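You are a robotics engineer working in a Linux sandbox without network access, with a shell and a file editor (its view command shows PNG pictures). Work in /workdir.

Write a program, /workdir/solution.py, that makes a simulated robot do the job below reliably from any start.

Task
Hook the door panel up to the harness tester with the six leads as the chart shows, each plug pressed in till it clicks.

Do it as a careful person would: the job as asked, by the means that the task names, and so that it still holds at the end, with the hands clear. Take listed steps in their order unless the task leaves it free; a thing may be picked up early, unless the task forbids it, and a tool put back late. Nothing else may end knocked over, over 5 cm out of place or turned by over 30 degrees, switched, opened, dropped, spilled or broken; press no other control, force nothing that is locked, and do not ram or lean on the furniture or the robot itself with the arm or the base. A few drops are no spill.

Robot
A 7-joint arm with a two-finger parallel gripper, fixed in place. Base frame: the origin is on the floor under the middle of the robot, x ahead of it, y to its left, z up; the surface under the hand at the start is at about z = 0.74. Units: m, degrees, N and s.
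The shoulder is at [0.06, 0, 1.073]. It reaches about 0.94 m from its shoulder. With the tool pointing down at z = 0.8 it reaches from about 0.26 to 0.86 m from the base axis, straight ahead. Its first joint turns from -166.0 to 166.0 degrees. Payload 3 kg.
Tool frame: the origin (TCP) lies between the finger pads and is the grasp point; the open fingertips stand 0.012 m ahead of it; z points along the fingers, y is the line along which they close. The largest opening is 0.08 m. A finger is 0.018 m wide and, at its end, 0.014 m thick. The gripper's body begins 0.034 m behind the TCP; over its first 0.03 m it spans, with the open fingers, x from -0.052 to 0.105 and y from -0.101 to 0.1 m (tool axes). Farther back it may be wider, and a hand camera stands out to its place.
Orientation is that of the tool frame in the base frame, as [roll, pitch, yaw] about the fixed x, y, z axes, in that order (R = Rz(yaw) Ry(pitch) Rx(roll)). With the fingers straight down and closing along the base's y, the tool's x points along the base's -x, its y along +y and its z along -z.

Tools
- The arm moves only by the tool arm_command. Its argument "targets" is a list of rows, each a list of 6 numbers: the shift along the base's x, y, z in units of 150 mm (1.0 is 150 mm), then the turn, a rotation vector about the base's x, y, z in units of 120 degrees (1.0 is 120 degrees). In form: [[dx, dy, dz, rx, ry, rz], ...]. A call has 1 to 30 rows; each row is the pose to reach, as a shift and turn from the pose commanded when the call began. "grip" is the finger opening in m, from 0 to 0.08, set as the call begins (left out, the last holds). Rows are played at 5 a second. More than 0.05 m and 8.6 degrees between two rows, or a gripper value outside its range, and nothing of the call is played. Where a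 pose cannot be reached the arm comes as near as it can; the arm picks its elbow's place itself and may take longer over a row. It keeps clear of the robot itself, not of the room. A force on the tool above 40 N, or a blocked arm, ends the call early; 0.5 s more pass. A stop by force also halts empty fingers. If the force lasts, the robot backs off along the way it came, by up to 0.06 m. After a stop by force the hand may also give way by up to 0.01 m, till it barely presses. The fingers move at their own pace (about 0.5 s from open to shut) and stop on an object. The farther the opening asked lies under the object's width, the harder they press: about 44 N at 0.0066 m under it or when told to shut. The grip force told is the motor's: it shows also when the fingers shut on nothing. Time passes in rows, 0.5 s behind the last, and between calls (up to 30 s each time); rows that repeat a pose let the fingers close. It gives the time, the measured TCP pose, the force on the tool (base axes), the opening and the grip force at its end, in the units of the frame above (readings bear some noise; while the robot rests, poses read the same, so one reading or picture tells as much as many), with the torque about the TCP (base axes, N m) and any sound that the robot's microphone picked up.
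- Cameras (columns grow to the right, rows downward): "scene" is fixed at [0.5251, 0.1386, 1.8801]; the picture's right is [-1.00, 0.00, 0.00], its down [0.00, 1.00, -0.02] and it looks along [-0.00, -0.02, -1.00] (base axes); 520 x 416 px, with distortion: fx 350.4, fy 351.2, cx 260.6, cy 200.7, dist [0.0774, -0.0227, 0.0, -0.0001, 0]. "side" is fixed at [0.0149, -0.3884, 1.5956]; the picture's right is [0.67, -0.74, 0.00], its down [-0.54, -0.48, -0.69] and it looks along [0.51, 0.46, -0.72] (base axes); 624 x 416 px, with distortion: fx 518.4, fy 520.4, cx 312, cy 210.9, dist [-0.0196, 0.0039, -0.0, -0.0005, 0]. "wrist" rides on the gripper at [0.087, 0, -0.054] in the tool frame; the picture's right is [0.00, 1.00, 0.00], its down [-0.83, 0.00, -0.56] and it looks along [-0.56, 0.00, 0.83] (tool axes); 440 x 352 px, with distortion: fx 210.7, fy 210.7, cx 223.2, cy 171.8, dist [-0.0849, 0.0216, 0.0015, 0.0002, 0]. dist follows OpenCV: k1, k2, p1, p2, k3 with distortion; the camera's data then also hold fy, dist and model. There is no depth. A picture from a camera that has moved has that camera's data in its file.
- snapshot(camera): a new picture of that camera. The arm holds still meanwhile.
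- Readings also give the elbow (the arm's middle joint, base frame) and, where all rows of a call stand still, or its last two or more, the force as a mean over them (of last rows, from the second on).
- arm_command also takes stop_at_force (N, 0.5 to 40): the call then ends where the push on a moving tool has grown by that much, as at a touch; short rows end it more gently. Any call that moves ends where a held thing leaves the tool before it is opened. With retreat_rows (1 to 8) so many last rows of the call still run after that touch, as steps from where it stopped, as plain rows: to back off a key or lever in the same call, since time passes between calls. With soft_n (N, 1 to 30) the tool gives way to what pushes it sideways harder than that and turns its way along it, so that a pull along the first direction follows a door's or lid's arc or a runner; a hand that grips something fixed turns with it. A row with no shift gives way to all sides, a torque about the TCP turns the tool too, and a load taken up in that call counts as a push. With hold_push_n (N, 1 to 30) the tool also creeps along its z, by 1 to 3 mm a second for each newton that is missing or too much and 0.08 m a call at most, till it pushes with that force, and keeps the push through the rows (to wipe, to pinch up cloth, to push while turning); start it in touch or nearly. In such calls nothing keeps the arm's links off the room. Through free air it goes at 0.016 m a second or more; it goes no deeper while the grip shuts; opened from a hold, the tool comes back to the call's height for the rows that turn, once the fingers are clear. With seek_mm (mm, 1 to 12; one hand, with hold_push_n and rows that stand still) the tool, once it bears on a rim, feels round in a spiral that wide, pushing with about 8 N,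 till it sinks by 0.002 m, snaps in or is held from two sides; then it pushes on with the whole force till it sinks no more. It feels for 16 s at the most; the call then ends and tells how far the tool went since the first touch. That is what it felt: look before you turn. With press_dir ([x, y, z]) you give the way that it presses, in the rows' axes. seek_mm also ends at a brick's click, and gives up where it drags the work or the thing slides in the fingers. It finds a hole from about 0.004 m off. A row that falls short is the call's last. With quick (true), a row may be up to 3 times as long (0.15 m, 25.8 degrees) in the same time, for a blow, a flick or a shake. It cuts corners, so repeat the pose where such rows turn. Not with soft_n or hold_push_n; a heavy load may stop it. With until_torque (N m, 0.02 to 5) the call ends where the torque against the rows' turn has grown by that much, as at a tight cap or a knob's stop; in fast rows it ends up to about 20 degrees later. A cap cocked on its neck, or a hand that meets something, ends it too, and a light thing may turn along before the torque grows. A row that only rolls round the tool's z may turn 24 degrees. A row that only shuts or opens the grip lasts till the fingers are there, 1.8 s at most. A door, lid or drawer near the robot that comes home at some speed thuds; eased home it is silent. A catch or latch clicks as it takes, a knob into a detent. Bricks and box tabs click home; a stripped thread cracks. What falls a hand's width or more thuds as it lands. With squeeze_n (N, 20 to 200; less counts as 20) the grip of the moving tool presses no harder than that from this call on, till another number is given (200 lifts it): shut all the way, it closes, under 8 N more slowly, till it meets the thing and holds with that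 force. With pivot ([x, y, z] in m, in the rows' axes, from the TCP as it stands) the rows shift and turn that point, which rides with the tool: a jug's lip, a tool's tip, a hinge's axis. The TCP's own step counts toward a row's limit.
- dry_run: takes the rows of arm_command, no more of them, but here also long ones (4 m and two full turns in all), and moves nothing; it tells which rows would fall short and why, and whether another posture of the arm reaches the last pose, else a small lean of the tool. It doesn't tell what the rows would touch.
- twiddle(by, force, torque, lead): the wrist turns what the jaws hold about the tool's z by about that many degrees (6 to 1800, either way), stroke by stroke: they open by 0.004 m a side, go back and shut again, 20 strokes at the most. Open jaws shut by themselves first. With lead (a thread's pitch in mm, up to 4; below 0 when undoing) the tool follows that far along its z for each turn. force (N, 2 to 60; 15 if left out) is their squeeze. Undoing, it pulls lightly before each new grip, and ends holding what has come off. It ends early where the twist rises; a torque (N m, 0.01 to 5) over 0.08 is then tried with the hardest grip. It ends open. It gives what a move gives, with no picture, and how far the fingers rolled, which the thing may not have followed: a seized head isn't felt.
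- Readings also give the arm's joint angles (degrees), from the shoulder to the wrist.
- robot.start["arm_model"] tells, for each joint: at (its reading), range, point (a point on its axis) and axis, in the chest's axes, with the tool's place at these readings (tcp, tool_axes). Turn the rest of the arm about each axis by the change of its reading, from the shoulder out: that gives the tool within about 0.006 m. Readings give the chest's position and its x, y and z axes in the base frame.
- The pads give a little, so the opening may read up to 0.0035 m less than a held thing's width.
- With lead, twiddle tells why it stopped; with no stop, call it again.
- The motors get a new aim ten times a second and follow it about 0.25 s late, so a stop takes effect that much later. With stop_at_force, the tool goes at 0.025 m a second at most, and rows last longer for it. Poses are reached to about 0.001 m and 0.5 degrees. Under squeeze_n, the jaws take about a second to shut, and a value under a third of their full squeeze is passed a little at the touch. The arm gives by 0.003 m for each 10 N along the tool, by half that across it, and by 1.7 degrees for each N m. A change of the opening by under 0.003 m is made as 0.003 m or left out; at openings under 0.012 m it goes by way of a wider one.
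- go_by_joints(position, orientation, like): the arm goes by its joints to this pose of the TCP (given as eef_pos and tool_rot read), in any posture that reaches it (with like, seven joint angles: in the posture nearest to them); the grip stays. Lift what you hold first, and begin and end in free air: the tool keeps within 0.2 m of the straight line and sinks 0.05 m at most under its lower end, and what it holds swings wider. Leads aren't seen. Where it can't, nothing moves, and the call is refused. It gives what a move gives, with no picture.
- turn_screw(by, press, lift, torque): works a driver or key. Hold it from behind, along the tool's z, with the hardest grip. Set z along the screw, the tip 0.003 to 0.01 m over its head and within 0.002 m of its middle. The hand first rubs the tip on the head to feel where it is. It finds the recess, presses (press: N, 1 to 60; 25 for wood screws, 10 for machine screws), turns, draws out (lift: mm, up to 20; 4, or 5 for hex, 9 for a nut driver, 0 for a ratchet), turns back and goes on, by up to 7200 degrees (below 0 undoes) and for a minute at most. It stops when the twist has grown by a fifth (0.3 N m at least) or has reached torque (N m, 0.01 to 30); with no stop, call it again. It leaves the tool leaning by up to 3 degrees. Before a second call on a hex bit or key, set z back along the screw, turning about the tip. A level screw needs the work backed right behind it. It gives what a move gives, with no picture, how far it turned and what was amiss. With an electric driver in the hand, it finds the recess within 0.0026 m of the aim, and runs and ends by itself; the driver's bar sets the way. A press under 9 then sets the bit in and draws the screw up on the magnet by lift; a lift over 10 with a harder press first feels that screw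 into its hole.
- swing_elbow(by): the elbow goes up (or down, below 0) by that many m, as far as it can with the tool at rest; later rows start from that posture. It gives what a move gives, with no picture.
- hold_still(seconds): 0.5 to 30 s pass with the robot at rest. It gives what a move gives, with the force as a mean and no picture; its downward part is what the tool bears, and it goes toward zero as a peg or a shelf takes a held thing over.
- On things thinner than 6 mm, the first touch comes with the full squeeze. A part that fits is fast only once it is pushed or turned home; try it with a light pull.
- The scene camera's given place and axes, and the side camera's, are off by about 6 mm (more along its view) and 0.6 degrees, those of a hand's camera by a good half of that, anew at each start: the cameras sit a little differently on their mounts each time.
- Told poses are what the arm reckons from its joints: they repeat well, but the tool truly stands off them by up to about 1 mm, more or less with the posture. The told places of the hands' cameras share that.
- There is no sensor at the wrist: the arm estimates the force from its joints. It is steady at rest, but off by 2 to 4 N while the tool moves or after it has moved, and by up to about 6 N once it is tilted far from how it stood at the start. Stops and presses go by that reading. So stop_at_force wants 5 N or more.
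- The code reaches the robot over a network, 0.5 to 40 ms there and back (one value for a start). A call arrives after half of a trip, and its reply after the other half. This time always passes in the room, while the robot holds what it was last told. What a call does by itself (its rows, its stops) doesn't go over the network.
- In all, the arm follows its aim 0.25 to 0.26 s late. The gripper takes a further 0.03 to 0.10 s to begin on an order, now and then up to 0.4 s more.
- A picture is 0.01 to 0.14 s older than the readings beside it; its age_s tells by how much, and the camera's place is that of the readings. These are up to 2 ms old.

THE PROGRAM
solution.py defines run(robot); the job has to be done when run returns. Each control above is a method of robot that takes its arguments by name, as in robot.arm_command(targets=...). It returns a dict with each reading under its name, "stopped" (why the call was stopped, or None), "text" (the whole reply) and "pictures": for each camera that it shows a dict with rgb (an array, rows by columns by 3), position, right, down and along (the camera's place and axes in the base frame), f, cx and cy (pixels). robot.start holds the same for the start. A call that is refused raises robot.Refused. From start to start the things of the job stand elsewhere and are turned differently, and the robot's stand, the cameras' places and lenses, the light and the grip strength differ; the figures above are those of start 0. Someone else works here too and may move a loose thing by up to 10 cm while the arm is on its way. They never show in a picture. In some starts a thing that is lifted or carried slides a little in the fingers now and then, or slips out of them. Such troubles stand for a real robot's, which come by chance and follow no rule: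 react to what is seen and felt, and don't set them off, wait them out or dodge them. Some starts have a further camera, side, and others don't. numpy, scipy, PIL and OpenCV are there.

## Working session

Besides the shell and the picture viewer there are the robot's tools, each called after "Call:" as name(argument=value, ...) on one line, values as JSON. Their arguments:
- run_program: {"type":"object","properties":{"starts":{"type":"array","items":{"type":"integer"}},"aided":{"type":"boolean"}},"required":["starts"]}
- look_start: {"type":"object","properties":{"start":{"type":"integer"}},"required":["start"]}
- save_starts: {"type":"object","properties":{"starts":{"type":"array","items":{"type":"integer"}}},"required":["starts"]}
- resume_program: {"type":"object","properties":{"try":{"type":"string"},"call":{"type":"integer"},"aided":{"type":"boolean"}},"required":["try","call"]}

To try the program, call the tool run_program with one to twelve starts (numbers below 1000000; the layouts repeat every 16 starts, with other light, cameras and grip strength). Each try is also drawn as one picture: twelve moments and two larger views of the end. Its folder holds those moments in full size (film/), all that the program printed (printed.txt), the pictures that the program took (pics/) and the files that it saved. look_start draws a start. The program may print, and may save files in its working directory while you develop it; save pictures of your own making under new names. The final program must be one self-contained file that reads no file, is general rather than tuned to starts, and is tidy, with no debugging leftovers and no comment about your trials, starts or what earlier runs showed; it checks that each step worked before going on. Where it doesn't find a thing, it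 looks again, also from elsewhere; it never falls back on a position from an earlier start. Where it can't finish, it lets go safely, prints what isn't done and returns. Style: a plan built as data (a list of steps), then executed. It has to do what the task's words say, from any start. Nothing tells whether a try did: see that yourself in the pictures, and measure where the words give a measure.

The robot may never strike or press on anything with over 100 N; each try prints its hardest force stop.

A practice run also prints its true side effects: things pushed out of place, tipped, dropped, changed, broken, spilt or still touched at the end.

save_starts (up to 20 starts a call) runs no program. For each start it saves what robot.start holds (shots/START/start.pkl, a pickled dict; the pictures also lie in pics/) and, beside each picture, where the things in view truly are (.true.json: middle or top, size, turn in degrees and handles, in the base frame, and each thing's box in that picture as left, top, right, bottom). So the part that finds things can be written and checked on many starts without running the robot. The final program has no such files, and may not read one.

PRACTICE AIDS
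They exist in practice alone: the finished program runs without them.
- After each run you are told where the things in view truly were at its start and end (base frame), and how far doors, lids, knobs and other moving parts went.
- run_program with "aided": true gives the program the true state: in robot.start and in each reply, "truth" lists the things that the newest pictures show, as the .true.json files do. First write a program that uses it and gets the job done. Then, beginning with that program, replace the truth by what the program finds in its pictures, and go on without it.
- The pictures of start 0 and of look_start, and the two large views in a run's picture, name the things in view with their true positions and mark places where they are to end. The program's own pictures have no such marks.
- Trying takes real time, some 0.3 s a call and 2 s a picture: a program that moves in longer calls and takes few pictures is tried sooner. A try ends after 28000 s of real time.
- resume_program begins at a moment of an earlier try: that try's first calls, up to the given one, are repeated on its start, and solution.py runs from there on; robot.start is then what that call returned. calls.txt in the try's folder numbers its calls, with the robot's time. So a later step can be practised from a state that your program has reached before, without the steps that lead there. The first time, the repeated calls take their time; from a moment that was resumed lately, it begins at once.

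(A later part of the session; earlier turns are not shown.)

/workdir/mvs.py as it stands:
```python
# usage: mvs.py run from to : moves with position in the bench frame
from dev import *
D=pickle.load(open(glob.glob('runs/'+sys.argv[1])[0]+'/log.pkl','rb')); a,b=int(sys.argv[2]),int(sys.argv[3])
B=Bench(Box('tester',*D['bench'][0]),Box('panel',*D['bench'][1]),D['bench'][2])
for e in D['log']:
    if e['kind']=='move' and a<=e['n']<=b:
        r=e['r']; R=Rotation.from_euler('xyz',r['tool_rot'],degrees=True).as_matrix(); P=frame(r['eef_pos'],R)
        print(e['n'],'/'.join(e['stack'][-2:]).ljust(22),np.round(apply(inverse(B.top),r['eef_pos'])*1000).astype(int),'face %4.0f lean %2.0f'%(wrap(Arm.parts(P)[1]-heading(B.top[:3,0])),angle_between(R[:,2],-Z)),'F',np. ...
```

Call:
run_program(starts=[76,77,78,79,80,81,82,83,84,85,86,87])

```text
start 76: the program ran to its end; ended at 1270 s after 620 calls; force stops 1, the hardest at 40 N; side effects: none; picture: runs/060_start76/film.png
truly, at the start (base frame, m): red lead middle [0.674, -0.088, 0.743]; red plug middle [0.61, -0.179, 0.747], turned -171.0 degrees; red plug middle [0.646, -0.196, 0.747], turned -76.0 degrees; green lead middle [0.749, -0.172, 0.743]; green plug middle [0.661, -0.242, 0.747], turned 155.0 degrees; green plug middle [0.691, -0.268, 0.747], turned -90.0 degrees; white lead middle [0.869, -0.273, 0.743]; white plug middle [0.802, -0.363, 0.747], turned 170.0 degrees; white plug middle [0.838, -0.381, 0.747], turned -75.0 degrees; yellow lead middle [0.192, -0.614, 0.743]; yellow plug middle [0.199, -0.502, 0.747], turned -83.0 degrees; yellow plug middle [0.237, -0.512, 0.747], turned -142.0 degrees; orange lead middle [0.252, -0.723, 0.743]; orange plug middle [0.298,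 -0.621, 0.747], turned -105.0 degrees; orange plug middle [0.331, -0.644, 0.747], turned -163.0 degrees; blue lead middle [0.318, -0.75, 0.743]
truly, at the end (base frame, m): red lead middle [0.506, -0.373, 0.815]; red plug middle [0.564, -0.311, 0.783], turned -47.0 degrees; red plug middle [0.567, -0.416, 0.809], turned -47.0 degrees; green lead middle [0.38, -0.53, 0.798]; green plug middle [0.358, -0.499, 0.783], turned -47.0 degrees; green plug middle [0.447, -0.532, 0.809], turned 134.0 degrees; white lead middle [0.475, -0.491, 0.818]; white plug middle [0.399, -0.462, 0.783], turned -46.0 degrees; white plug middle [0.527, -0.454, 0.809], turned 136.0 degrees; yellow lead middle [0.531, -0.352, 0.827]; yellow plug middle [0.482, -0.386, 0.783], turned -47.0 degrees; yellow plug middle [0.608, -0.377, 0.809], turned 135.0 degrees; orange lead middle [0.446, -0.505, 0.842]; orange plug middle [0.441, -0.424, 0.783], turned 132.0 degrees; orange plug middle [0.406, -0.571, 0.809], turned 133.0 degrees; blue lead middle [0.453, -0.415, 0.817]

start 77: the program ran to its end; ended at 1921 s after 933 calls; force stops 1, the hardest at 40 N; side effects: none; picture: runs/060_start77/film.png
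truly, at the start (base frame, m): red lead middle [0.028, 0.609, 0.743]; red plug middle [0.12, 0.546, 0.747], turned -80.0 degrees; red plug middle [0.136, 0.582, 0.747], turned 15.0 degrees; green lead middle [0.169, 0.741, 0.743]; green plug middle [0.172, 0.629, 0.747], turned 87.0 degrees; green plug middle [0.211, 0.637, 0.747], turned 82.0 degrees; white lead middle [0.15, 0.754, 0.745]; white plug middle [0.257, 0.713, 0.748], turned -10.0 degrees; white plug middle [0.262, 0.76, 0.748], turned -11.0 degrees; yellow lead middle [0.558, 0.084, 0.743]; yellow plug middle [0.47, 0.155, 0.747], turned -29.0 degrees; yellow plug middle [0.5, 0.181, 0.747], turned -87.0 degrees; orange lead middle [0.607, 0.19, 0.743]; orange plug middle [0.527, 0.269, 0.747], turned -35.0 degrees; orange plug middle [0.56, 0.292, 0.747], turned -93.0 degrees; blue lead middle [0.747, 0.253, 0.743]
truly, at the end (base frame, m): red lead middle [0.289, 0.558, 0.81]; red plug middle [0.25, 0.534, 0.783], turned 44.0 degrees; red plug middle [0.363, 0.544, 0.809], turned -137.0 degrees; green lead middle [0.482, 0.363, 0.869]; green plug middle [0.453, 0.34, 0.783], turned -134.0 degrees; green plug middle [0.482, 0.425, 0.809], turned 45.0 degrees; white lead middle [0.423, 0.424, 0.796]; white plug middle [0.412, 0.379, 0.783], turned 48.0 degrees; white plug middle [0.403, 0.504, 0.809], turned -135.0 degrees; yellow lead middle [0.289, 0.607, 0.811]; yellow plug middle [0.323, 0.583, 0.809], turned 45.0 degrees; yellow plug middle [0.247, 0.59, 0.751], turned -30.0 degrees; orange lead middle [0.43, 0.403, 0.819]; orange plug middle [0.521, 0.385, 0.809], turned -137.0 degrees; orange plug middle [0.372, 0.418, 0.783], turned 46.0 degrees; blue lead middle [0.369, 0.449, 0.832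]

start 78: the program ran to its end; ended at 1140 s after 563 calls; force stops 2, the hardest at 40 N; side effects: none; picture: runs/060_start78/film.png
truly, at the start (base frame, m): red lead middle [-0.038, 0.591, 0.745]; red plug middle [0.048, 0.517, 0.747], turned -122.0 degrees; red plug middle [0.066, 0.552, 0.747], turned 180.0 degrees; green lead middle [0.032, 0.618, 0.744]; green plug middle [0.134, 0.574, 0.747], turned 13.0 degrees; green plug middle [0.146, 0.612, 0.747], turned 120.0 degrees; white lead middle [0.116, 0.744, 0.743]; white plug middle [0.211, 0.685, 0.747], turned -95.0 degrees; white plug middle [0.226, 0.722, 0.747], turned 20.0 degrees; yellow lead middle [0.498, 0.087, 0.743]; yellow plug middle [0.445, 0.186, 0.747], turned -52.0 degrees; yellow plug middle [0.483, 0.199, 0.747], turned -110.0 degrees; orange lead middle [0.657, 0.238, 0.743]; orange plug middle [0.546, 0.245, 0.747], turned -16.0 degrees; orange plug middle [0.555, 0.284, 0.747], turned 171.0 degrees; blue lead middle [0.709, 0.306, 0.743]
truly, at the end (base frame, m): red lead middle [0.216, 0.562, 0.827]; red plug middle [0.296, 0.553, 0.809], turned -140.0 degrees; red plug middle [0.207, 0.518, 0.783], turned 41.0 degrees; green lead middle [0.403, 0.409, 0.82]; green plug middle [0.409, 0.428, 0.809], turned -138.0 degrees; green plug middle [0.39, 0.307, 0.783], turned -138.0 degrees; white lead middle [0.381, 0.428, 0.814]; white plug middle [0.354, 0.35, 0.783], turned 43.0 degrees; white plug middle [0.333, 0.512, 0.809], turned -139.0 degrees; yellow lead middle [0.262, 0.477, 0.823]; yellow plug middle [0.28, 0.434, 0.783], turned -139.0 degrees; yellow plug middle [0.259, 0.594, 0.809], turned -136.0 degrees; orange lead middle [0.371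, 0.4, 0.834]; orange plug middle [0.446, 0.387, 0.809], turned -138.0 degrees; orange plug middle [0.317, 0.392, 0.783], turned -139.0 degrees; blue lead middle [0.318, 0.429, 0.824]

start 79: the program ran to its end; ended at 1684 s after 838 calls; force stops 5, the hardest at 41 N; side effects: none; picture: runs/060_start79/film.png
truly, at the start (base frame, m): red lead middle [0.027, 0.578, 0.744]; red plug middle [0.103, 0.496, 0.747], turned -133.0 degrees; red plug middle [0.127, 0.528, 0.747], turned -60.0 degrees; green lead middle [0.1, 0.546, 0.743]; green plug middle [0.172, 0.46, 0.747], turned 156.0 degrees; green plug middle [0.198, 0.49, 0.747], turned 133.0 degrees; white lead middle [0.233, 0.765, 0.743]; white plug middle [0.23, 0.653, 0.747], turned -155.0 degrees; white plug middle [0.27, 0.659, 0.747], turned -40.0 degrees; yellow lead middle [0.554, 0.02, 0.743]; yellow plug middle [0.467, 0.09, 0.747], turned -29.0 degrees; yellow plug middle [0.497, 0.116, 0.747], turned -87.0 degrees; orange lead middle [0.664, 0.158, 0.743]; orange plug middle [0.566, 0.214, 0.747], turned -20.0 degrees; orange plug middle [0.592, 0.245, 0.747], turned -78.0 degrees; blue lead middle [0.747, 0.193, 0.743]
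truly, at the end (base frame, m): red lead middle [0.273, 0.497, 0.829]; red plug middle [0.281, 0.442, 0.783], turned 46.0 degrees; red plug middle [0.367, 0.502, 0.809], turned 44.0 degrees; green lead middle [0.469, 0.329, 0.807]; green plug middle [0.489, 0.255, 0.783], turned -130.0 degrees; green plug middle [0.489, 0.387, 0.809], turned 45.0 degrees; white lead middle [0.437, 0.37, 0.793]; white plug middle [0.447, 0.292, 0.783], turned 50.0 degrees; white plug middle [0.407, 0.464, 0.809], turned -133.0 degrees; yellow lead middle [0.343, 0.426, 0.824]; yellow plug middle [0.364, 0.367, 0.783], turned -133.0 degrees; yellow plug middle [0.326, 0.541, 0.809], turned -131.0 degrees; orange lead middle [0.488, 0.36, 0.823]; orange plug middle [0.406, 0.33, 0.783], turned -132.0 degrees; orange plug middle [0.53, 0.349, 0.809], turned -131.0 degrees; blue lead middle [0.426, 0.418, 0.823]

start 80: the program ran to its end; ended at 1228 s after 545 calls; force stops 1, the hardest at 40 N; side effects: none; picture: runs/060_start80/film.png
truly, at the start (base frame, m): red lead middle [0.433, 0.527, 0.745]; red plug middle [0.411, 0.418, 0.747], turned 69.0 degrees; red plug middle [0.451, 0.417, 0.747], turned -1.0 degrees; green lead middle [0.494, 0.555, 0.744]; green plug middle [0.529, 0.455, 0.747], turned -42.0 degrees; green plug middle [0.565, 0.463, 0.747], turned 117.0 degrees; white lead middle [0.645, 0.487, 0.743]; white plug middle [0.603, 0.382, 0.747], turned -175.0 degrees; white plug middle [0.642, 0.374, 0.747], turned -60.0 degrees; yellow lead middle [0.483, -0.266, 0.743]; yellow plug middle [0.46, -0.156, 0.747], turned 95.0 degrees; yellow plug middle [0.5, -0.155, 0.747], turned -156.0 degrees; orange lead middle [0.439, -0.184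, 0.744]; orange plug middle [0.439, -0.072, 0.747], turned 70.0 degrees; orange plug middle [0.478, -0.083, 0.747], turned 105.0 degrees; blue lead middle [0.723, -0.23, 0.743]
truly, at the end (base frame, m): red lead middle [0.531, 0.296, 0.82]; red plug middle [0.497, 0.287, 0.783], turned -8.0 degrees; red plug middle [0.574, 0.224, 0.809], turned -1.0 degrees; green lead middle [0.53, -0.012, 0.824]; green plug middle [0.577, 0.057, 0.809], turned 1.0 degrees; green plug middle [0.464, 0.009, 0.783], turned -5.0 degrees; white lead middle [0.523, 0.094, 0.798]; white plug middle [0.471, 0.064, 0.783], turned -5.0 degrees; white plug middle [0.575, 0.169, 0.809], turned -178.0 degrees; yellow lead middle [0.493, 0.258, 0.829]; yellow plug middle [0.484, 0.176, 0.783], turned 173.0 degrees; yellow plug middle [0.573, 0.28, 0.809], turned -179.0 degrees; orange lead middle [0.549, 0.062, 0.84]; orange plug middle [0.478, 0.12, 0.783], turned 173.0 degrees; orange plug middle [0.578, 0.0, 0.809], turned -179.0 degrees; blue lead middle [0.57, 0.186, 0.824]

start 81: the program ran to its end; ended at 987 s after 460 calls; force stops 1, the hardest at 40 N; side effects: none; picture: runs/060_start81/film.png
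truly, at the start (base frame, m): red lead middle [0.714, -0.033, 0.744]; red plug middle [0.613, -0.082, 0.747], turned 30.0 degrees; red plug middle [0.638, -0.114, 0.748], turned -142.0 degrees; green lead middle [0.734, -0.073, 0.744]; green plug middle [0.683, -0.179, 0.747], turned 115.0 degrees; green plug middle [0.726, -0.179, 0.747], turned 180.0 degrees; white lead middle [0.822, -0.178, 0.743]; white plug middle [0.78, -0.282, 0.747], turned -176.0 degrees; white plug middle [0.819, -0.29, 0.747], turned -61.0 degrees; yellow lead middle [0.124, -0.493, 0.743]; yellow plug middle [0.223, -0.44, 0.747], turned -112.0 degrees; yellow plug middle [0.236, -0.479, 0.747], turned 166.0 degrees; orange lead middle [0.215, -0.587, 0.743]; orange plug middle [0.304, -0.519, 0.747], turned -133.0 degrees; orange plug middle [0.322, -0.555, 0.747], turned 169.0 degrees; blue lead middle [0.287, -0.683, 0.743]
truly, at the end (base frame, m): red lead middle [0.616, -0.234, 0.829]; red plug middle [0.618, -0.324, 0.809], turned 129.0 degrees; red plug middle [0.564, -0.203, 0.783], turned -43.0 degrees; green lead middle [0.414, -0.44, 0.802]; green plug middle [0.49, -0.435, 0.809], turned -49.0 degrees; green plug middle [0.375, -0.409, 0.783], turned -42.0 degrees; white lead middle [0.482, -0.379, 0.801]; white plug middle [0.413, -0.368, 0.783], turned -40.0 degrees; white plug middle [0.575, -0.361, 0.809], turned 132.0 degrees; yellow lead middle [0.578, -0.324, 0.851]; yellow plug middle [0.659, -0.288, 0.809], turned 130.0 degrees; yellow plug middle [0.489, -0.285, 0.783], turned 137.0 degrees; orange lead middle [0.461, -0.39, 0.805]; orange plug middle [0.449, -0.471, 0.809], turned 130.0 degrees; orange plug middle [0.45, -0.326, 0.783], turned -43.0 degrees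; blue lead middle [0.56, -0.347, 0.831]

start 82: the program ran to its end; ended at 1273 s after 595 calls; force stops 1, the hardest at 40 N; side effects: none; picture: runs/060_start82/film.png
truly, at the start (base frame, m): red lead middle [0.047, 0.524, 0.743]; red plug middle [0.067, 0.414, 0.747], turned -125.0 degrees; red plug middle [0.105, 0.428, 0.747], turned -30.0 degrees; green lead middle [0.15, 0.627, 0.745]; green plug middle [0.175, 0.527, 0.747], turned 43.0 degrees; green plug middle [0.221, 0.531, 0.747], turned 33.0 degrees; white lead middle [0.163, 0.657, 0.744]; white plug middle [0.242, 0.577, 0.748], turned -37.0 degrees; white plug middle [0.264, 0.609, 0.747], turned 130.0 degrees; yellow lead middle [0.54, 0.044, 0.743]; yellow plug middle [0.43, 0.069, 0.747], turned -3.0 degrees; yellow plug middle [0.446, 0.106, 0.747], turned -61.0 degrees; orange lead middle [0.682, 0.093, 0.743]; orange plug middle [0.583, 0.147, 0.747], turned -19.0 degrees; orange plug middle [0.608, 0.178, 0.747], turned -77.0 degrees; blue lead middle [0.692, 0.251, 0.743]
truly, at the end (base frame, m): red lead middle [0.272, 0.466, 0.819]; red plug middle [0.351, 0.454, 0.809], turned -140.0 degrees; red plug middle [0.254, 0.427, 0.783], turned 42.0 degrees; green lead middle [0.469, 0.254, 0.801]; green plug middle [0.445, 0.222, 0.783], turned 43.0 degrees; green plug middle [0.465, 0.33, 0.809], turned -138.0 degrees; white lead middle [0.419, 0.337, 0.817]; white plug middle [0.406, 0.263, 0.783], turned 45.0 degrees; white plug middle [0.389, 0.413, 0.809], turned -136.0 degrees; yellow lead middle [0.284, 0.421, 0.83]; yellow plug middle [0.33, 0.345, 0.783], turned 44.0 degrees; yellow plug middle [0.314, 0.495, 0.81], turned -138.0 degrees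; orange lead middle [0.429, 0.314, 0.827]; orange plug middle [0.502, 0.289, 0.809], turned -137.0 degrees; orange plug middle [0.369, 0.304, 0.783], turned -137.0 degrees; blue lead middle [0.344, 0.442, 0.824]

start 83: the program ran to its end; ended at 1064 s after 502 calls; force stops 1, the hardest at 43 N; side effects: none; picture: runs/060_start83/film.png
truly, at the start (base frame, m): red lead middle [0.067, 0.562, 0.743]; red plug middle [0.17, 0.518, 0.747], turned -81.0 degrees; red plug middle [0.179, 0.557, 0.747], turned 25.0 degrees; green lead middle [0.228, 0.642, 0.743]; green plug middle [0.27, 0.538, 0.747], turned -131.0 degrees; green plug middle [0.304, 0.56, 0.747], turned -16.0 degrees; white lead middle [0.285, 0.724, 0.743]; white plug middle [0.326, 0.62, 0.747], turned -132.0 degrees; white plug middle [0.36, 0.641, 0.747], turned -17.0 degrees; yellow lead middle [0.669, 0.056, 0.744]; yellow plug middle [0.562, 0.088, 0.747], turned 65.0 degrees; yellow plug middle [0.579, 0.124, 0.747], turned -15.0 degrees; orange lead middle [0.708, 0.079, 0.744]; orange plug middle [0.657, 0.179, 0.747], turned 131.0 degrees; orange plug middle [0.695, 0.19, 0.747], turned 180.0 degrees; blue lead middle [0.775, 0.207, 0.743]
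truly, at the end (base frame, m): red lead middle [0.376, 0.476, 0.852]; red plug middle [0.357, 0.452, 0.783], turned 42.0 degrees; red plug middle [0.467, 0.497, 0.809], turned 38.0 degrees; green lead middle [0.58, 0.284, 0.797]; green plug middle [0.572, 0.365, 0.809], turned 40.0 degrees; green plug middle [0.551, 0.25, 0.783], turned 46.0 degrees; white lead middle [0.53, 0.356, 0.817]; white plug middle [0.512, 0.29, 0.783], turned 46.0 degrees; white plug middle [0.502, 0.452, 0.809], turned -141.0 degrees; yellow lead middle [0.456, 0.464, 0.835]; yellow plug middle [0.432, 0.54, 0.809], turned -143.0 degrees; yellow plug middle [0.435, 0.371, 0.783], turned -136.0 degrees; orange lead middle [0.55, 0.279, 0.831]; orange plug middle [0.473, 0.331, 0.783], turned 44.0 degrees; orange plug middle [0.607, 0.321, 0.809], turned -141.0 degrees; blue lead middle [0.488, 0.442, 0.833]

start 84: the program ran to its end; ended at 1012 s after 476 calls; force stops 1, the hardest at 40 N; side effects: none; picture: runs/060_start84/film.png
truly, at the start (base frame, m): red lead middle [-0.06, 0.713, 0.743]; red plug middle [0.037, 0.659, 0.747], turned 24.0 degrees; red plug middle [0.05, 0.697, 0.747], turned 151.0 degrees; green lead middle [0.053, 0.704, 0.748]; green plug middle [0.077, 0.596, 0.747], turned -72.0 degrees; green plug middle [0.114, 0.611, 0.747], turned 128.0 degrees; white lead middle [0.069, 0.8, 0.743]; white plug middle [0.173, 0.758, 0.747], turned -119.0 degrees; white plug middle [0.181, 0.797, 0.747], turned 64.0 degrees; yellow lead middle [0.515, 0.184, 0.743]; yellow plug middle [0.445, 0.271, 0.747], turned -41.0 degrees; yellow plug middle [0.48, 0.29, 0.747], turned -100.0 degrees; orange lead middle [0.65, 0.281, 0.743];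 orange plug middle [0.544, 0.319, 0.747], turned -10.0 degrees; orange plug middle [0.564, 0.353, 0.747], turned -68.0 degrees; blue lead middle [0.75, 0.435, 0.743]
truly, at the end (base frame, m): red lead middle [0.236, 0.658, 0.827]; red plug middle [0.213, 0.595, 0.783], turned 46.0 degrees; red plug middle [0.311, 0.642, 0.809], turned 38.0 degrees; green lead middle [0.416, 0.48, 0.817]; green plug middle [0.417, 0.402, 0.783], turned 48.0 degrees; green plug middle [0.418, 0.513, 0.809], turned 40.0 degrees; white lead middle [0.389, 0.512, 0.817]; white plug middle [0.376, 0.441, 0.783], turned 48.0 degrees; white plug middle [0.347, 0.599, 0.809], turned -141.0 degrees; yellow lead middle [0.326, 0.604, 0.86]; yellow plug middle [0.276, 0.684, 0.809], turned -140.0 degrees; yellow plug middle [0.295, 0.517, 0.783], turned -132.0 degrees; orange lead middle [0.376, 0.481, 0.819]; orange plug middle [0.455, 0.47, 0.809], turned -141.0 degrees; orange plug middle [0.335, 0.479, 0.783], turned 46.0 degrees; blue lead middle [0.349, 0.59, 0.828]

start 85: the program ran to its end; ended at 945 s after 451 calls; force stops 0; side effects: none; picture: runs/060_start85/film.png
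truly, at the start (base frame, m): red lead middle [0.035, 0.616, 0.743]; red plug middle [0.09, 0.519, 0.747], turned -106.0 degrees; red plug middle [0.12, 0.545, 0.747], turned -11.0 degrees; green lead middle [0.109, 0.666, 0.743]; green plug middle [0.159, 0.565, 0.747], turned -127.0 degrees; green plug middle [0.191, 0.589, 0.747], turned -11.0 degrees; white lead middle [0.205, 0.75, 0.743]; white plug middle [0.225, 0.639, 0.747], turned -143.0 degrees; white plug middle [0.262, 0.653, 0.747], turned -28.0 degrees; yellow lead middle [0.604, 0.086, 0.743]; yellow plug middle [0.548, 0.183, 0.747], turned -50.0 degrees; yellow plug middle [0.586, 0.197, 0.747], turned -108.0 degrees; orange lead middle [0.669, 0.209, 0.743]; orange plug middle [0.578, 0.275, 0.747], turned -26.0 degrees; orange plug middle [0.606, 0.302, 0.747], turned -84.0 degrees; blue lead middle [0.756, 0.364, 0.743]
truly, at the end (base frame, m): red lead middle [0.289, 0.557, 0.816]; red plug middle [0.253, 0.506, 0.783], turned 50.0 degrees; red plug middle [0.38, 0.54, 0.809], turned 43.0 degrees; green lead middle [0.512, 0.378, 0.815]; green plug middle [0.471, 0.331, 0.783], turned 52.0 degrees; green plug middle [0.497, 0.42, 0.809], turned 45.0 degrees; white lead middle [0.44, 0.441, 0.825]; white plug middle [0.428, 0.366, 0.783], turned 53.0 degrees; white plug middle [0.419, 0.5, 0.809], turned 44.0 degrees; yellow lead middle [0.365, 0.521, 0.835]; yellow plug middle [0.342, 0.58, 0.809], turned -138.0 degrees; yellow plug middle [0.341, 0.436, 0.783], turned -129.0 degrees; orange lead middle [0.446, 0.394, 0.818]; orange plug middle [0.536, 0.38, 0.809], turned -137.0 degrees; orange plug middle [0.384, 0.401, 0.783], turned 51.0 degrees; blue lead middle [0.394, 0.502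, 0.829]

start 86: the program ran to its end; ended at 1250 s after 585 calls; force stops 1, the hardest at 40 N; side effects: none; picture: runs/060_start86/film.png
truly, at the start (base frame, m): red lead middle [0.046, 0.597, 0.744]; red plug middle [0.054, 0.485, 0.748], turned -73.0 degrees; red plug middle [0.098, 0.497, 0.748], turned -73.0 degrees; green lead middle [0.065, 0.584, 0.745]; green plug middle [0.162, 0.523, 0.747], turned -167.0 degrees; green plug middle [0.173, 0.564, 0.747], turned -57.0 degrees; white lead middle [0.318, 0.695, 0.743]; white plug middle [0.401, 0.619, 0.747], turned -106.0 degrees; white plug middle [0.422, 0.653, 0.747], turned 9.0 degrees; yellow lead middle [0.476, -0.031, 0.743]; yellow plug middle [0.434, 0.073, 0.747], turned -41.0 degrees; yellow plug middle [0.473, 0.081, 0.747], turned 15.0 degrees; orange lead middle [0.604, 0.092, 0.743]; orange plug middle [0.501, 0.135, 0.747], turned -13.0 degrees; orange plug middle [0.523, 0.169, 0.747], turned -71.0 degrees; blue lead middle [0.681, 0.153, 0.743]
truly, at the end (base frame, m): red lead middle [0.264, 0.479, 0.829]; red plug middle [0.247, 0.441, 0.783], turned 44.0 degrees; red plug middle [0.358, 0.447, 0.809], turned 45.0 degrees; green lead middle [0.481, 0.266, 0.797]; green plug middle [0.45, 0.247, 0.783], turned 46.0 degrees; green plug middle [0.48, 0.332, 0.809], turned -134.0 degrees; white lead middle [0.417, 0.332, 0.798]; white plug middle [0.399, 0.408, 0.809], turned 47.0 degrees; white plug middle [0.409, 0.286, 0.783], turned 48.0 degrees; yellow lead middle [0.326, 0.385, 0.815]; yellow plug middle [0.328, 0.363, 0.783], turned -134.0 degrees; yellow plug middle [0.318, 0.485, 0.809], turned -131.0 degrees; orange lead middle [0.424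, 0.306, 0.825]; orange plug middle [0.521, 0.293, 0.809], turned -134.0 degrees; orange plug middle [0.369, 0.325, 0.783], turned -134.0 degrees; blue lead middle [0.344, 0.41, 0.833]

start 87: the program ran to its end; ended at 1016 s after 485 calls; force stops 0; side effects: none; picture: runs/060_start87/film.png
truly, at the start (base frame, m): red lead middle [0.064, 0.615, 0.743]; red plug middle [0.168, 0.572, 0.747], turned 132.0 degrees; red plug middle [0.176, 0.612, 0.747], turned -143.0 degrees; green lead middle [0.192, 0.619, 0.743]; green plug middle [0.196, 0.508, 0.747], turned 80.0 degrees; green plug middle [0.227, 0.534, 0.747], turned -162.0 degrees; white lead middle [0.212, 0.743, 0.743]; white plug middle [0.283, 0.656, 0.747], turned -114.0 degrees; white plug middle [0.309, 0.687, 0.747], turned 1.0 degrees; yellow lead middle [0.635, 0.056, 0.744]; yellow plug middle [0.567, 0.145, 0.747], turned 40.0 degrees; yellow plug middle [0.592, 0.158, 0.747], turned -39.0 degrees; orange lead middle [0.615, 0.128, 0.743]; orange plug middle [0.543, 0.215, 0.747], turned 111.0 degrees; orange plug middle [0.578, 0.233, 0.747], turned 155.0 degrees; blue lead middle [0.818, 0.302, 0.743]
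truly, at the end (base frame, m): red lead middle [0.349, 0.465, 0.823]; red plug middle [0.409, 0.527, 0.81], turned -136.0 degrees; red plug middle [0.286, 0.482, 0.783], turned 49.0 degrees; green lead middle [0.496, 0.349, 0.824]; green plug middle [0.502, 0.304, 0.783], turned -128.0 degrees; green plug middle [0.527, 0.407, 0.809], turned 42.0 degrees; white lead middle [0.416, 0.42, 0.804]; white plug middle [0.459, 0.34, 0.783], turned -128.0 degrees; white plug middle [0.448, 0.487, 0.809], turned -136.0 degrees; yellow lead middle [0.338, 0.474, 0.83]; yellow plug middle [0.372, 0.411, 0.783], turned -129.0 degrees; yellow plug middle [0.37, 0.567, 0.809], turned -134.0 degrees; orange lead middle [0.468, 0.36, 0.824]; orange plug middle [0.566, 0.367, 0.809], turned -136.0 degrees; orange plug middle [0.415, 0.375, 0.783], turned 51.0 degrees; blue lead middle [0.412, 0.466, 0.815]
```

```bash
cd /workdir; for s in 76 77 78 79 80 81 82 83 84 85 86 87; do echo "-- $s"; grep -E '^(!!|END)|shed@|wriggle@' runs/060_start$s/notes.txt | cut -c1-170; done
```

```text
-- 76
!! white lead into tester socket 3: something was in the way
!! white lead into tester socket 3: no loose white plug was found
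!! green lead into tester socket 5: the fingers stand at 0.0205 m: the plug is askew or has slipped out
!! All twelve plugs have clicked home.
END seated 12 t 1270 cpu 52
-- 77
!! blue lead into tester socket 4: held like this, the plug cannot go into its socket
!! while putting the lead down: the arm stopped: stopped in row 24: the held thing left the tool; the commanded pose is now the measured one
!! blue lead into tester socket 4: something was in the way
!! blue lead into tester socket 4: the fingers missed the cable
!! blue lead into tester socket 4: something was in the way
!! blue lead into tester socket 4: something was in the way
!! green lead into panel socket 6: something was in the way
  wriggle@567
  wriggle@569
  shed@572
  wriggle@574
  shed@577
!! the yellow plug has come out of panel socket 3
!! yellow lead into panel socket 3: the arm fell short
!! while putting the lead down: the hand is caught in the leads
!! yellow lead into panel socket 3: the fingers missed the cable
!! yellow lead into panel socket 3: the plug has to be laid elsewhere first
!! the tester has been shifted by 0.010 m
!! the yellow plug has come out of tester socket 1
!! yellow lead into tester socket 1: the fingers closed to 0.0000 m, which is no plug
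!! yellow lead into tester socket 1: the arm fell short
!! while putting the lead down: the hand is caught in the leads
!! the panel has been shifted by 0.005 m
!! yellow lead into tester socket 1: the plug has to be laid elsewhere first
  wriggle@919
!! the yellow plug has come out of panel socket 3
!! Not done: yellow lead into panel socket 3
END seated 11 t 1921 cpu 83
-- 78
!! white lead into tester socket 3: something was in the way
!! white lead into tester socket 3: the fingers stand at 0.0000 m: the plug is askew or has slipped out
!! green lead into panel socket 6: something was in the way
!! All twelve plugs have clicked home.
END seated 12 t 1140 cpu 49
-- 79
!! green lead into panel socket 6: the arm fell short
!! the panel has been shifted by 0.012 m
!! the green plug has come out of tester socket 5
!! All twelve plugs have clicked home.
END seated 12 t 1684 cpu 61
-- 80
!! white lead into tester socket 3: the plug has turned in the fingers
!! red lead into tester socket 2: something was in the way
!! red lead into tester socket 2: the fingers stand at 0.0219 m: the plug is askew or has slipped out
!! while putting the lead down: the arm stopped: stopped in row 23: the force on the tool changed by as much as was asked; the commanded pose now lies on the row's line, 
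!! red lead into tester socket 2: the fingers closed to 0.0033 m, which is no plug
!! yellow lead into panel socket 3: the plug has turned in the fingers
!! All twelve plugs have clicked home.
END seated 12 t 1228 cpu 49
-- 81
!! green lead into panel socket 6: held like this, the plug cannot go into its socket
!! All twelve plugs have clicked home.
END seated 12 t 987 cpu 42
-- 82
!! the tester has been shifted by 0.002 m
!! the tester has been shifted by 0.001 m
!! blue lead into tester socket 4: the plug did not go into its socket
!! All twelve plugs have clicked home.
END seated 12 t 1273 cpu 52
-- 83
!! orange lead into tester socket 6: the fingers missed the cable
!! All twelve plugs have clicked home.
END seated 12 t 1064 cpu 42
-- 84
!! green lead into panel socket 6: something was in the way
!! All twelve plugs have clicked home.
END seated 12 t 1012 cpu 43
-- 85
!! red lead into panel socket 1: the arm stopped: stopped in row 4: the held thing left the tool; the commanded pose is now the measured one
!! All twelve plugs have clicked home.
END seated 12 t 945 cpu 41
-- 86
!! orange lead into panel socket 4: the plug did not go into its socket
!! orange lead into panel socket 4: the fingers stand at 0.0221 m: the plug is askew or has slipped out
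!! All twelve plugs have clicked home.
END seated 12 t 1250 cpu 56
-- 87
!! All twelve plugs have clicked home.
END seated 12 t 1016 cpu 45
```

View /workdir/runs/060_start77/film.png

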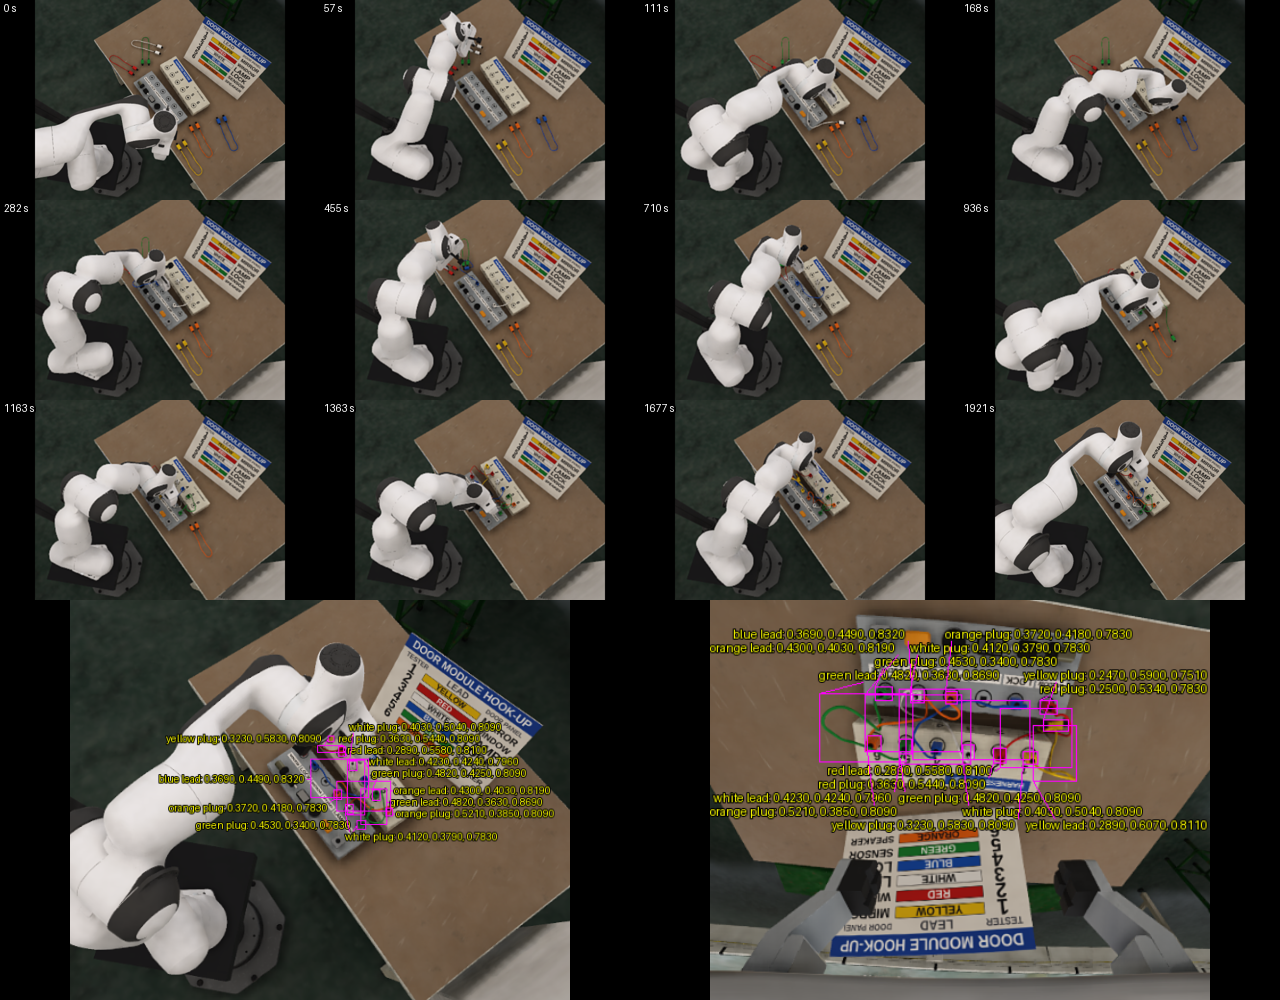

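```bash
cd /workdir && awk '/^== yellow tester 1/{f=1} f' runs/060_start77/notes.txt | grep -v 'the force on the tool changed' | cut -c1-190 | head -150
```

```text
== yellow tester 1 call 470 t 998 q [-5, 28, 57, 106, -26, 60, -160]
   call 473 park/untwist F [-1, 1, -2]   []
  grasp@477 plug [0.289, -0.067, 0.007] r 0.53 head 177 pitch 0 xup 1.00 | ang 60 w1 lean 30 open 27 of 2 err []
  hold@484 [0.8, -0.4, 9.4] 55 w1 ov190 guess [1.0, 10.0] 60 match 0.36 KEPT 
  hold@490 [-7.1, -0.3, 11.3] 11 w1 ov103 guess [-7.0, 15.0] 4 match 0.37 used 
  hold@496 [-6.9, 0.1, 11.0] 11 w1 ov107 guess [-7.0, 11.0] 11 match 0.35 used 
   call 499 seat/enter F [-2, 0, -2] stopped in row 5: it sank and bears again, or is held from two sides;   [1.4, -0.1, -4.9]
  felt@503 4.2
   call 504 seat/thumb F [-6, -7, 28]   []
   call 505 seat/thumb/ease F [-4, -2, 12]   []
  felt@507 3.8
   call 508 seat/thumb F [-1, 1, -2] stopped in row 5: the force on the tool passed its limit at 40 N (the  snap []
  felt@510 -0.2
== yellow panel 3 call 514 t 1097 q [59, 23, 7, 98, -3, 59, -154]
  grasp@518 plug [-0.318, 0.017, 0.007] r 0.69 head 178 pitch 0 xup 1.00 | ang -80 w1 lean 10 open 27 of 1 err []
  hold@525 [-5.3, 0.1, 6.8] -77 w1 ov206 guess [-4.0, 8.0] -80 match 0.19 KEPT 
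  hold@532 [4.3, -0.4, 15.0] -9 w1 ov101 guess [5.0, 16.0] -4 match 0.30 used 
  hold@535 [5.4, -0.2, 14.9] -9 w1 ov92 guess [4.0, 15.0] -9 match 0.29 used 
  cable@535 -11
  swept@539 -145
  hold@540 [5.6, -0.2, 14.8] -9 w1 ov92 guess [5.0, 15.0] -9 match 0.28 used 
  cable@540 -21
  swept@544 145
  hold@545 [5.5, -0.3, 14.9] -9 w1 ov92 guess [6.0, 15.0] -9 match 0.28 used 
  cable@545 -21
  swept@549 -145
  hold@550 [5.5, -0.1, 14.6] -7 w1 ov96 guess [5.0, 15.0] -9 match 0.28 used 
  cable@550 -21
   call 554 seat/enter F [0, 0, 0] stopped in row 5: it sank and bears again, or is held from two sides;   [0.5, 0.4, -6.1]
  felt@558 3.1
   call 559 seat/thumb F [-2, -4, 25]  snap []
  felt@562 0.1
  wriggle@567
  wriggle@569
  shed@572
  wriggle@574
  shed@577
== orange tester 6 call 579 t 1218 q [83, 4, -25, 126, 2, 51, 12]
  grasp@583 plug [0.243, 0.017, 0.007] r 0.60 head 172 pitch 0 xup 1.00 | ang 60 w1 lean 30 open 27 of 2 err []
  hold@593 [1.2, -0.0, 10.1] 56 w1 ov176 guess [1.0, 10.0] 60 match 0.37 KEPT 
  hold@599 [-7.7, -0.3, 12.3] 10 w1 ov89 guess [-7.0, 15.0] 4 match 0.34 used 
  hold@604 [-6.6, 0.1, 12.8] 15 w1 ov91 guess [-8.0, 12.0] 10 match 0.36 used 
  hold@611 [-7.5, 0.3, 12.9] 12 w1 ov84 guess [-7.0, 13.0] 15 match 0.36 used 
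   call 615 seat/enter F [0, 1, -1] stopped in row 5: it sank and bears again, or is held from two sides;  snap [0.7, 0.7, -8.0]
  looks@617 True match 0.33 rise -0.4 true []
== orange panel 4 call 619 t 1311 q [41, 16, -1, 107, 0, 56, -182]
  grasp@624 plug [0.383, 0.066, 0.007] r 0.69 head 15 pitch 0 xup 1.00 | ang 80 w1 lean 10 open 27 of 1 err []
  hold@632 [4.3, 0.6, 9.3] 77 w1 ov177 guess [4.0, 8.0] 80 match 0.38 KEPT 
  hold@639 [-6.6, -0.4, 11.8] 12 w1 ov105 guess [-5.0, 16.0] 4 match 0.36 used 
  hold@642 [-5.5, -0.3, 14.5] 15 w1 ov87 guess [-7.0, 12.0] 12 match 0.37 used 
  cable@642 29
  swept@646 35
  hold@647 [-5.8, -0.2, 14.8] 16 w1 ov80 guess [-6.0, 15.0] 15 match 0.31 used 
   call 650 seat/enter F [0, 0, 1] stopped in row 5: it sank and bears again, or is held from two sides;   [0.0, -0.5, -4.2]
  felt@654 4.5
   call 655 seat/thumb F [-3, -4, 26]  snap []
   call 656 seat/thumb/ease F [1, 1, 10]   []
  felt@658 -0.4
!! the yellow plug has come out of panel socket 3
== yellow panel 3 call 670 t 1414 q [74, 27, -41, 101, 16, 75, -14]
   call 672 park/untwist F [-1, 0, -3]   []
  felt@680 None
  no grasp [[-0.086, 0.046, 0.014]]
   call 701 fetch/pinch F [2, 3, -15]   []
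!! yellow lead into panel socket 3: the arm fell short
   call 702 recover/ease F [1, 2, -9]   []
!! while putting the lead down: the hand is caught in the leads
== yellow panel 3 call 711 t 1485 q [45, 20, 1, 98, -1, 77, -3]
  no grasp [[-0.089, 0.042, 0.02]]
!! yellow lead into panel socket 3: the fingers missed the cable
== yellow panel 3 call 730 t 1518 q [46, 20, 0, 98, -1, 77, -4]
   call 744 fetch/pinch F [-2, 1, -3]  pop []
  pinched [-0.09, 0.0, 0.004] opening 0.0034 call 744
!! yellow lead into panel socket 3: the plug has to be laid elsewhere first
  put down at [-0.37, 0.03] call 747
!! the tester has been shifted by 0.010 m
== yellow panel 3 call 754 t 1581 q [50, 20, -5, 98, 1, 77, -4]
  grasp@762 plug [-0.275, 0.085, 0.007] r 0.72 head 42 pitch 0 xup 1.00 | ang 90 w1 lean 0 open 27 of 1 err []
  hold@769 [7.6, 0.7, 4.4] 99 w1 ov185 guess [5.0, 6.0] 90 match 0.32 KEPT 
  hold@775 [-7.4, 0.2, 9.6] 10 w1 ov113 guess [-4.0, 16.0] 4 match 0.37 used 
  hold@778 [-7.9, -0.3, 10.1] 10 w1 ov104 guess [-7.0, 10.0] 10 match 0.34 used 
   call 782 seat/enter F [0, 0, 0] stopped in row 5: it sank and bears again, or is held from two sides;  snap [-0.7, -0.5, -8.8]
  looks@784 True match 0.33 rise -0.2 true []
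!! the yellow plug has come out of tester socket 1
== yellow tester 1 call 794 t 1654 q [51, 21, -14, 102, 4, 73, -6]
  felt@802 None
  grasp@814 plug [-0.103, 0.019, 0.043] r 0.60 head -20 pitch -6 xup 0.66 | ang 80 w1 lean 15 open 34 of 1 err []
!! yellow lead into tester socket 1: the fingers closed to 0.0000 m, which is no plug
== yellow tester 1 call 826 t 1722 q [49, 19, -4, 99, 0, 76, -4]
  no grasp [[-0.106, 0.035, 0.025]]
   call 839 fetch/pinch F [6, -5, -26]   []
!! yellow lead into tester socket 1: the arm fell short
   call 840 recover/ease F [7, -3, -22]   []
!! while putting the lead down: the hand is caught in the leads
!! the panel has been shifted by 0.005 m
== yellow tester 1 call 849 t 1762 q [52, 19, -7, 99, 1, 76, -5]
  no grasp [[-0.112, 0.036, 0.025]]
  pinched [0.073, 0.0, 0.004] opening 0.0032 call 866
!! yellow lead into tester socket 1: the plug has to be laid elsewhere first
  put down at [-0.28, 0.0] call 869
== yellow tester 1 call 876 t 1824 q [55, 20, -10, 99, 2, 76, -6]
  grasp@884 plug [-0.252, 0.052, 0.007] r 0.68 head -40 pitch 0 xup 1.00 | ang 70 w1 lean 20 open 27 of 1 err []
  hold@891 [3.0, -0.1, 9.5] 66 w1 ov186 guess [3.0, 10.0] 70 match 0.39 KEPT 
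  hold@897 [-7.2, 0.0, 12.9] 8 w1 ov91 guess [-6.0, 16.0] 4 match 0.36 used 
  hold@900 [-7.6, 0.5, 12.3] 8 w1 ov91 guess [-7.0, 13.0] 8 match 0.35 used 
   call 904 seat/enter F [-2, 0, -2] stopped in row 5: it sank and bears again, or is held from two sides;   [1.0, 0.9, -7.8]
  felt@908 2.0
   call 909 seat/thumb F [-7, -7, 27]  snap []
   call 910 seat/thumb/ease F [-6, -2, 12]   []
  felt@912 0.1
  wriggle@919
!! the yellow plug has come out of panel socket 3
!! Not done: yellow lead into panel socket 3
END seated 11 t 1921 cpu 83
```

```bash
cd /workdir && python mvs.py 060_start77 560 582 | cut -c1-150; echo; python mvs.py 060_start77 660 672 | cut -c1-150; echo;  python mvs.py 060_start77 738 754 | cut -c1-150; echo; python mvs.py 060_start77 862 876 | cut -c1-150; echo; python mvs.py 060_start77 910 933 | cut -c1-150; grep -c . runs/060_start77/notes.txt; grep -n "pop" runs/060_start77/notes.txt | cut -c1-200
```

```text
560 thumb/ease             [-27   1  74] face   92 lean  0 F [ 2 -1  8] op 9.0 t 1190  
561 seat/thumb             [-28  -1  75] face   92 lean  0 F [ 1  1 -2] op 8.8 t 1191  
562 feel_rise/touch        [-28  -1  75] face   92 lean  0 F [ 0  1 -1] op 8.8 t 1192 stopped in row 3: the force on the tool  
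563 seat/thumb             [-28  -1  78] face   92 lean  0 F [ 0  1 -5] op 8.8 t 1193  
564 thumb/release          [-29  -1  78] face   92 lean  0 F [-1  3 -5] op 26.5 t 1194  
565 let_go/touch           [-29  -1  83] face   92 lean  0 F [ 0  1 -5] op 26.7 t 1195 stopped in row 1: the force on the tool  
566 rises/touch            [-29  -1  85] face   92 lean  0 F [-1  4 -9] op 26.5 t 1196 stopped in row 1: the force on the tool  
567 rises/touch            [-29  -1  87] face   92 lean  0 F [-1  4 -9] op 26.5 t 1197 stopped in row 1: the force on the tool  
568 rises/touch            [-29  -1  89] face   92 lean  0 F [-2  3 -9] op 26.5 t 1199 stopped in row 1: the force on the tool  
569 rises/touch            [-28  -1  91] face   92 lean  0 F [ -2   2 -10] op 26.5 t 1200 stopped in row 1: the force on the tool  
570 rises/touch            [-29  -1  92] face   92 lean  0 F [ -3   4 -12] op 26.5 t 1201 stopped in row 1: the force on the tool  
571 rises/touch            [-29  -1  92] face   92 lean  0 F [ -2   4 -13] op 26.5 t 1202 stopped in row 1: the force on the tool  
572 shed/touch             [-29   6  94] face   92 lean  0 F [ -3   2 -11] op 26.5 t 1204 stopped in row 2: the force on the tool  
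573 rises/touch            [-30   6  94] face   92 lean  0 F [ -2   2 -11] op 26.5 t 1205 stopped in row 1: the force on the tool  
574 rises/touch            [-30   7  94] face   92 lean  0 F [ -2   0 -11] op 26.5 t 1206 stopped in row 1: the force on the tool  
575 rises/touch            [-30   6  94] face   92 lean  0 F [-2  0 -9] op 26.7 t 1207 stopped in row 1: the force on the tool  
576 rises/touch            [-30   6  94] face   92 lean  0 F [ -3   2 -10] op 26.5 t 1208 stopped in row 1: the force on the tool  
577 shed/touch             [-30  12  94] face   92 lean  1 F [-1  0 -9] op 26.7 t 1209 stopped in row 2: the force on the tool  
578 rises/touch            [-30  11  97] face   92 lean  1 F [-1  1 -3] op 26.9 t 1210 stopped in row 1: the force on the tool  pop
579 rises/touch            [-29  11 260] face   92 lean  0 F [ 0  1 -5] op 26.9 t 1218  
580 look_at/travel         [241 113 164] face   33 lean 15 F [-1  0 -2] op 79.8 t 1221  
582 look_at/travel         [317  -4 165] face   33 lean 15 F [-1  0 -4] op 79.8 t 1224  

660 thumb/release          [28  1 79] face   92 lean  0 F [ 1  0 -3] op 27.3 t 1396  
661 let_go/touch           [ 28   1 113] face   92 lean  0 F [ 0  0 -4] op 27.3 t 1398  
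662 rises/touch            [ 28   1 260] face   92 lean  0 F [ 0  0 -3] op 27.3 t 1405  
663 look_at/travel         [ -6 100 240] face  103 lean 15 F [-1  1 -3] op 79.8 t 1407  
665 look_at/travel         [-163   61  241] face  104 lean 15 F [ 0  1 -4] op 79.8 t 1409  
667 look_at/travel         [  4  84 241] face   89 lean 15 F [ 0  2 -2] op 79.8 t 1412  
669 look_at/travel         [166  79 240] face   88 lean 15 F [ 0  1 -3] op 79.8 t 1414  
671 park/travel            [ -1   4 410] face   97 lean  0 F [ 0  1 -2] op 79.8 t 1417  
672 park/untwist           [ -1   4 411] face   97 lean  0 F [-1  0 -3] op 79.8 t 1419  

739 pinch/travel           [-103   65  214] face  -94 lean  0 F [ 1 -1 -3] op 21.6 t 1537  
740 pinch/travel           [-123   70  147] face  -57 lean  0 F [ 1  1 -3] op 21.6 t 1539  
741 fetch/pinch            [-123   70  121] face  -57 lean  0 F [ 0  0 -3] op 21.6 t 1540  
742 pinch/touch            [-122   69   97] face  -57 lean  0 F [ 0  1 -3] op 21.6 t 1541  
743 fetch/pinch            [-122   69   98] face  -58 lean  0 F [ 0  0 -2] op 2.7 t 1542  
744 fetch/pinch            [-122   69  158] face  -58 lean  0 F [-2  1 -3] op 3.4 t 1544  pop
745 rises/touch            [-122   69  190] face  -58 lean  0 F [ 0  0 -3] op 3.4 t 1545  
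746 put_down/carry         [-282   59   55] face -164 lean  0 F [ 0  0 -2] op 3.4 t 1561  
747 put_down/touch         [-281   59   36] face -164 lean  0 F [0 0 1] op 3.4 t 1563 stopped in row 1: the force on the tool  
748 let_go/release         [-282   58   35] face -164 lean  0 F [ 0  1 -1] op 27.3 t 1564  
749 let_go/touch           [-282   58   70] face -164 lean  0 F [ 0  0 -3] op 27.3 t 1566  
750 rises/touch            [-283   58  260] face -164 lean  0 F [ 0  1 -3] op 27.3 t 1574  
751 look_at/travel         [-89  68 270] face   96 lean 15 F [ 0  2 -2] op 80.0 t 1578  
753 look_at/travel         [ 90  86 271] face   96 lean 15 F [-1  1 -3] op 80.0 t 1581  

862 pinch/travel           [-123   -6  132] face -180 lean  0 F [-2  0 -3] op 22.1 t 1784  
863 fetch/pinch            [-123   -6  107] face -180 lean  0 F [-1  1 -3] op 22.1 t 1785  
864 pinch/touch            [-122   -6   82] face -180 lean  0 F [ 0  1 -3] op 22.1 t 1787  
865 fetch/pinch            [-122   -6   82] face -180 lean  0 F [ 0  1 -3] op 2.7 t 1788  
866 fetch/pinch            [-121   -7  143] face -179 lean  0 F [-1 -1 -4] op 3.2 t 1789  
867 rises/touch            [-122   -7  190] face -180 lean  0 F [ 0  1 -3] op 3.2 t 1792  
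868 put_down/carry         [-277   74   53] face   90 lean  0 F [ 0 -1 -2] op 3.2 t 1806  
869 put_down/touch         [-277   74   19] face   90 lean  0 F [ 1 -1 -2] op 3.2 t 1808  
870 let_go/release         [-277   74   20] face   90 lean  0 F [ 0  0 -2] op 27.3 t 1809  
871 let_go/touch           [-277   74   54] face   90 lean  0 F [ 0  0 -4] op 27.3 t 1811  
872 rises/touch            [-277   74  260] face   90 lean  0 F [-1  0 -4] op 27.3 t 1819  
873 look_at/travel         [-91  64 271] face   97 lean 15 F [-1  0 -3] op 79.8 t 1822  
875 look_at/travel         [ 90  83 270] face   96 lean 15 F [-3  1 -3] op 79.8 t 1824  

910 thumb/ease             [-131   84  101] face  -89 lean  0 F [-6 -2 12] op 10.5 t 1887  
911 seat/thumb             [-131   84  101] face  -89 lean  0 F [-4  1  5] op 10.5 t 1888  
912 feel_rise/touch        [-131   84  101] face  -89 lean  0 F [-2  1 -2] op 10.3 t 1889 stopped in row 4: the force on the tool  
913 seat/thumb             [-130   84  104] face  -89 lean  0 F [ 0  0 -3] op 10.3 t 1890  
914 thumb/release          [-130   84  105] face  -89 lean  0 F [-1  0 -3] op 27.3 t 1891  
915 let_go/touch           [-129   84  138] face  -89 lean  0 F [ 1  1 -7] op 27.3 t 1893  
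916 rises/touch            [-130   84  172] face  -89 lean  0 F [ 0  1 -3] op 27.3 t 1895 stopped in row 2: the force on the tool  
917 rises/touch            [-130   84  174] face  -89 lean  0 F [ 1  1 -7] op 27.3 t 1896 stopped in row 1: the force on the tool  
918 wriggle/touch          [-130   84  146] face  -89 lean  0 F [ 0  1 -2] op 27.3 t 1898  
919 climb_out/wriggle      [-130   84  146] face  -89 lean  0 F [ 0  1 -1] op 79.8 t 1900  
920 rises/touch            [-130   84  259] face  -89 lean  0 F [ 0  1 -3] op 79.8 t 1905  
921 look_at/travel         [-163   59  260] face  111 lean 14 F [ 0  1 -4] op 79.8 t 1910  
922 look_at/travel         [-164   58  240] face  104 lean 15 F [-2  0 -2] op 79.8 t 1911  
924 look_at/travel         [ -7  96 241] face  104 lean 15 F [ 0  3 -3] op 79.8 t 1913  
926 look_at/travel         [  3  80 241] face   88 lean 15 F [-1  1 -2] op 79.8 t 1915  
928 look_at/travel         [164  76 241] face   89 lean 15 F [-1  2 -2] op 79.8 t 1918  
930 park/travel            [ -1   3 410] face   97 lean  0 F [ 0  0 -3] op 79.8 t 1921  
277
66:   call 259 lay_anew/draw_out F [-1, 1, -2]  pop []
188:   call 578 climb_out/rises/touch F [-1, 1, -3] stopped in row 1: the force on the tool changed by as much as was aske pop []
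228:   call 744 fetch/pinch F [-2, 1, -3]  pop []
252:   call 842 climb_out/rises/touch F [-2, 4, -12] stopped in row 1: the force on the tool changed by as much as was aske pop []
```

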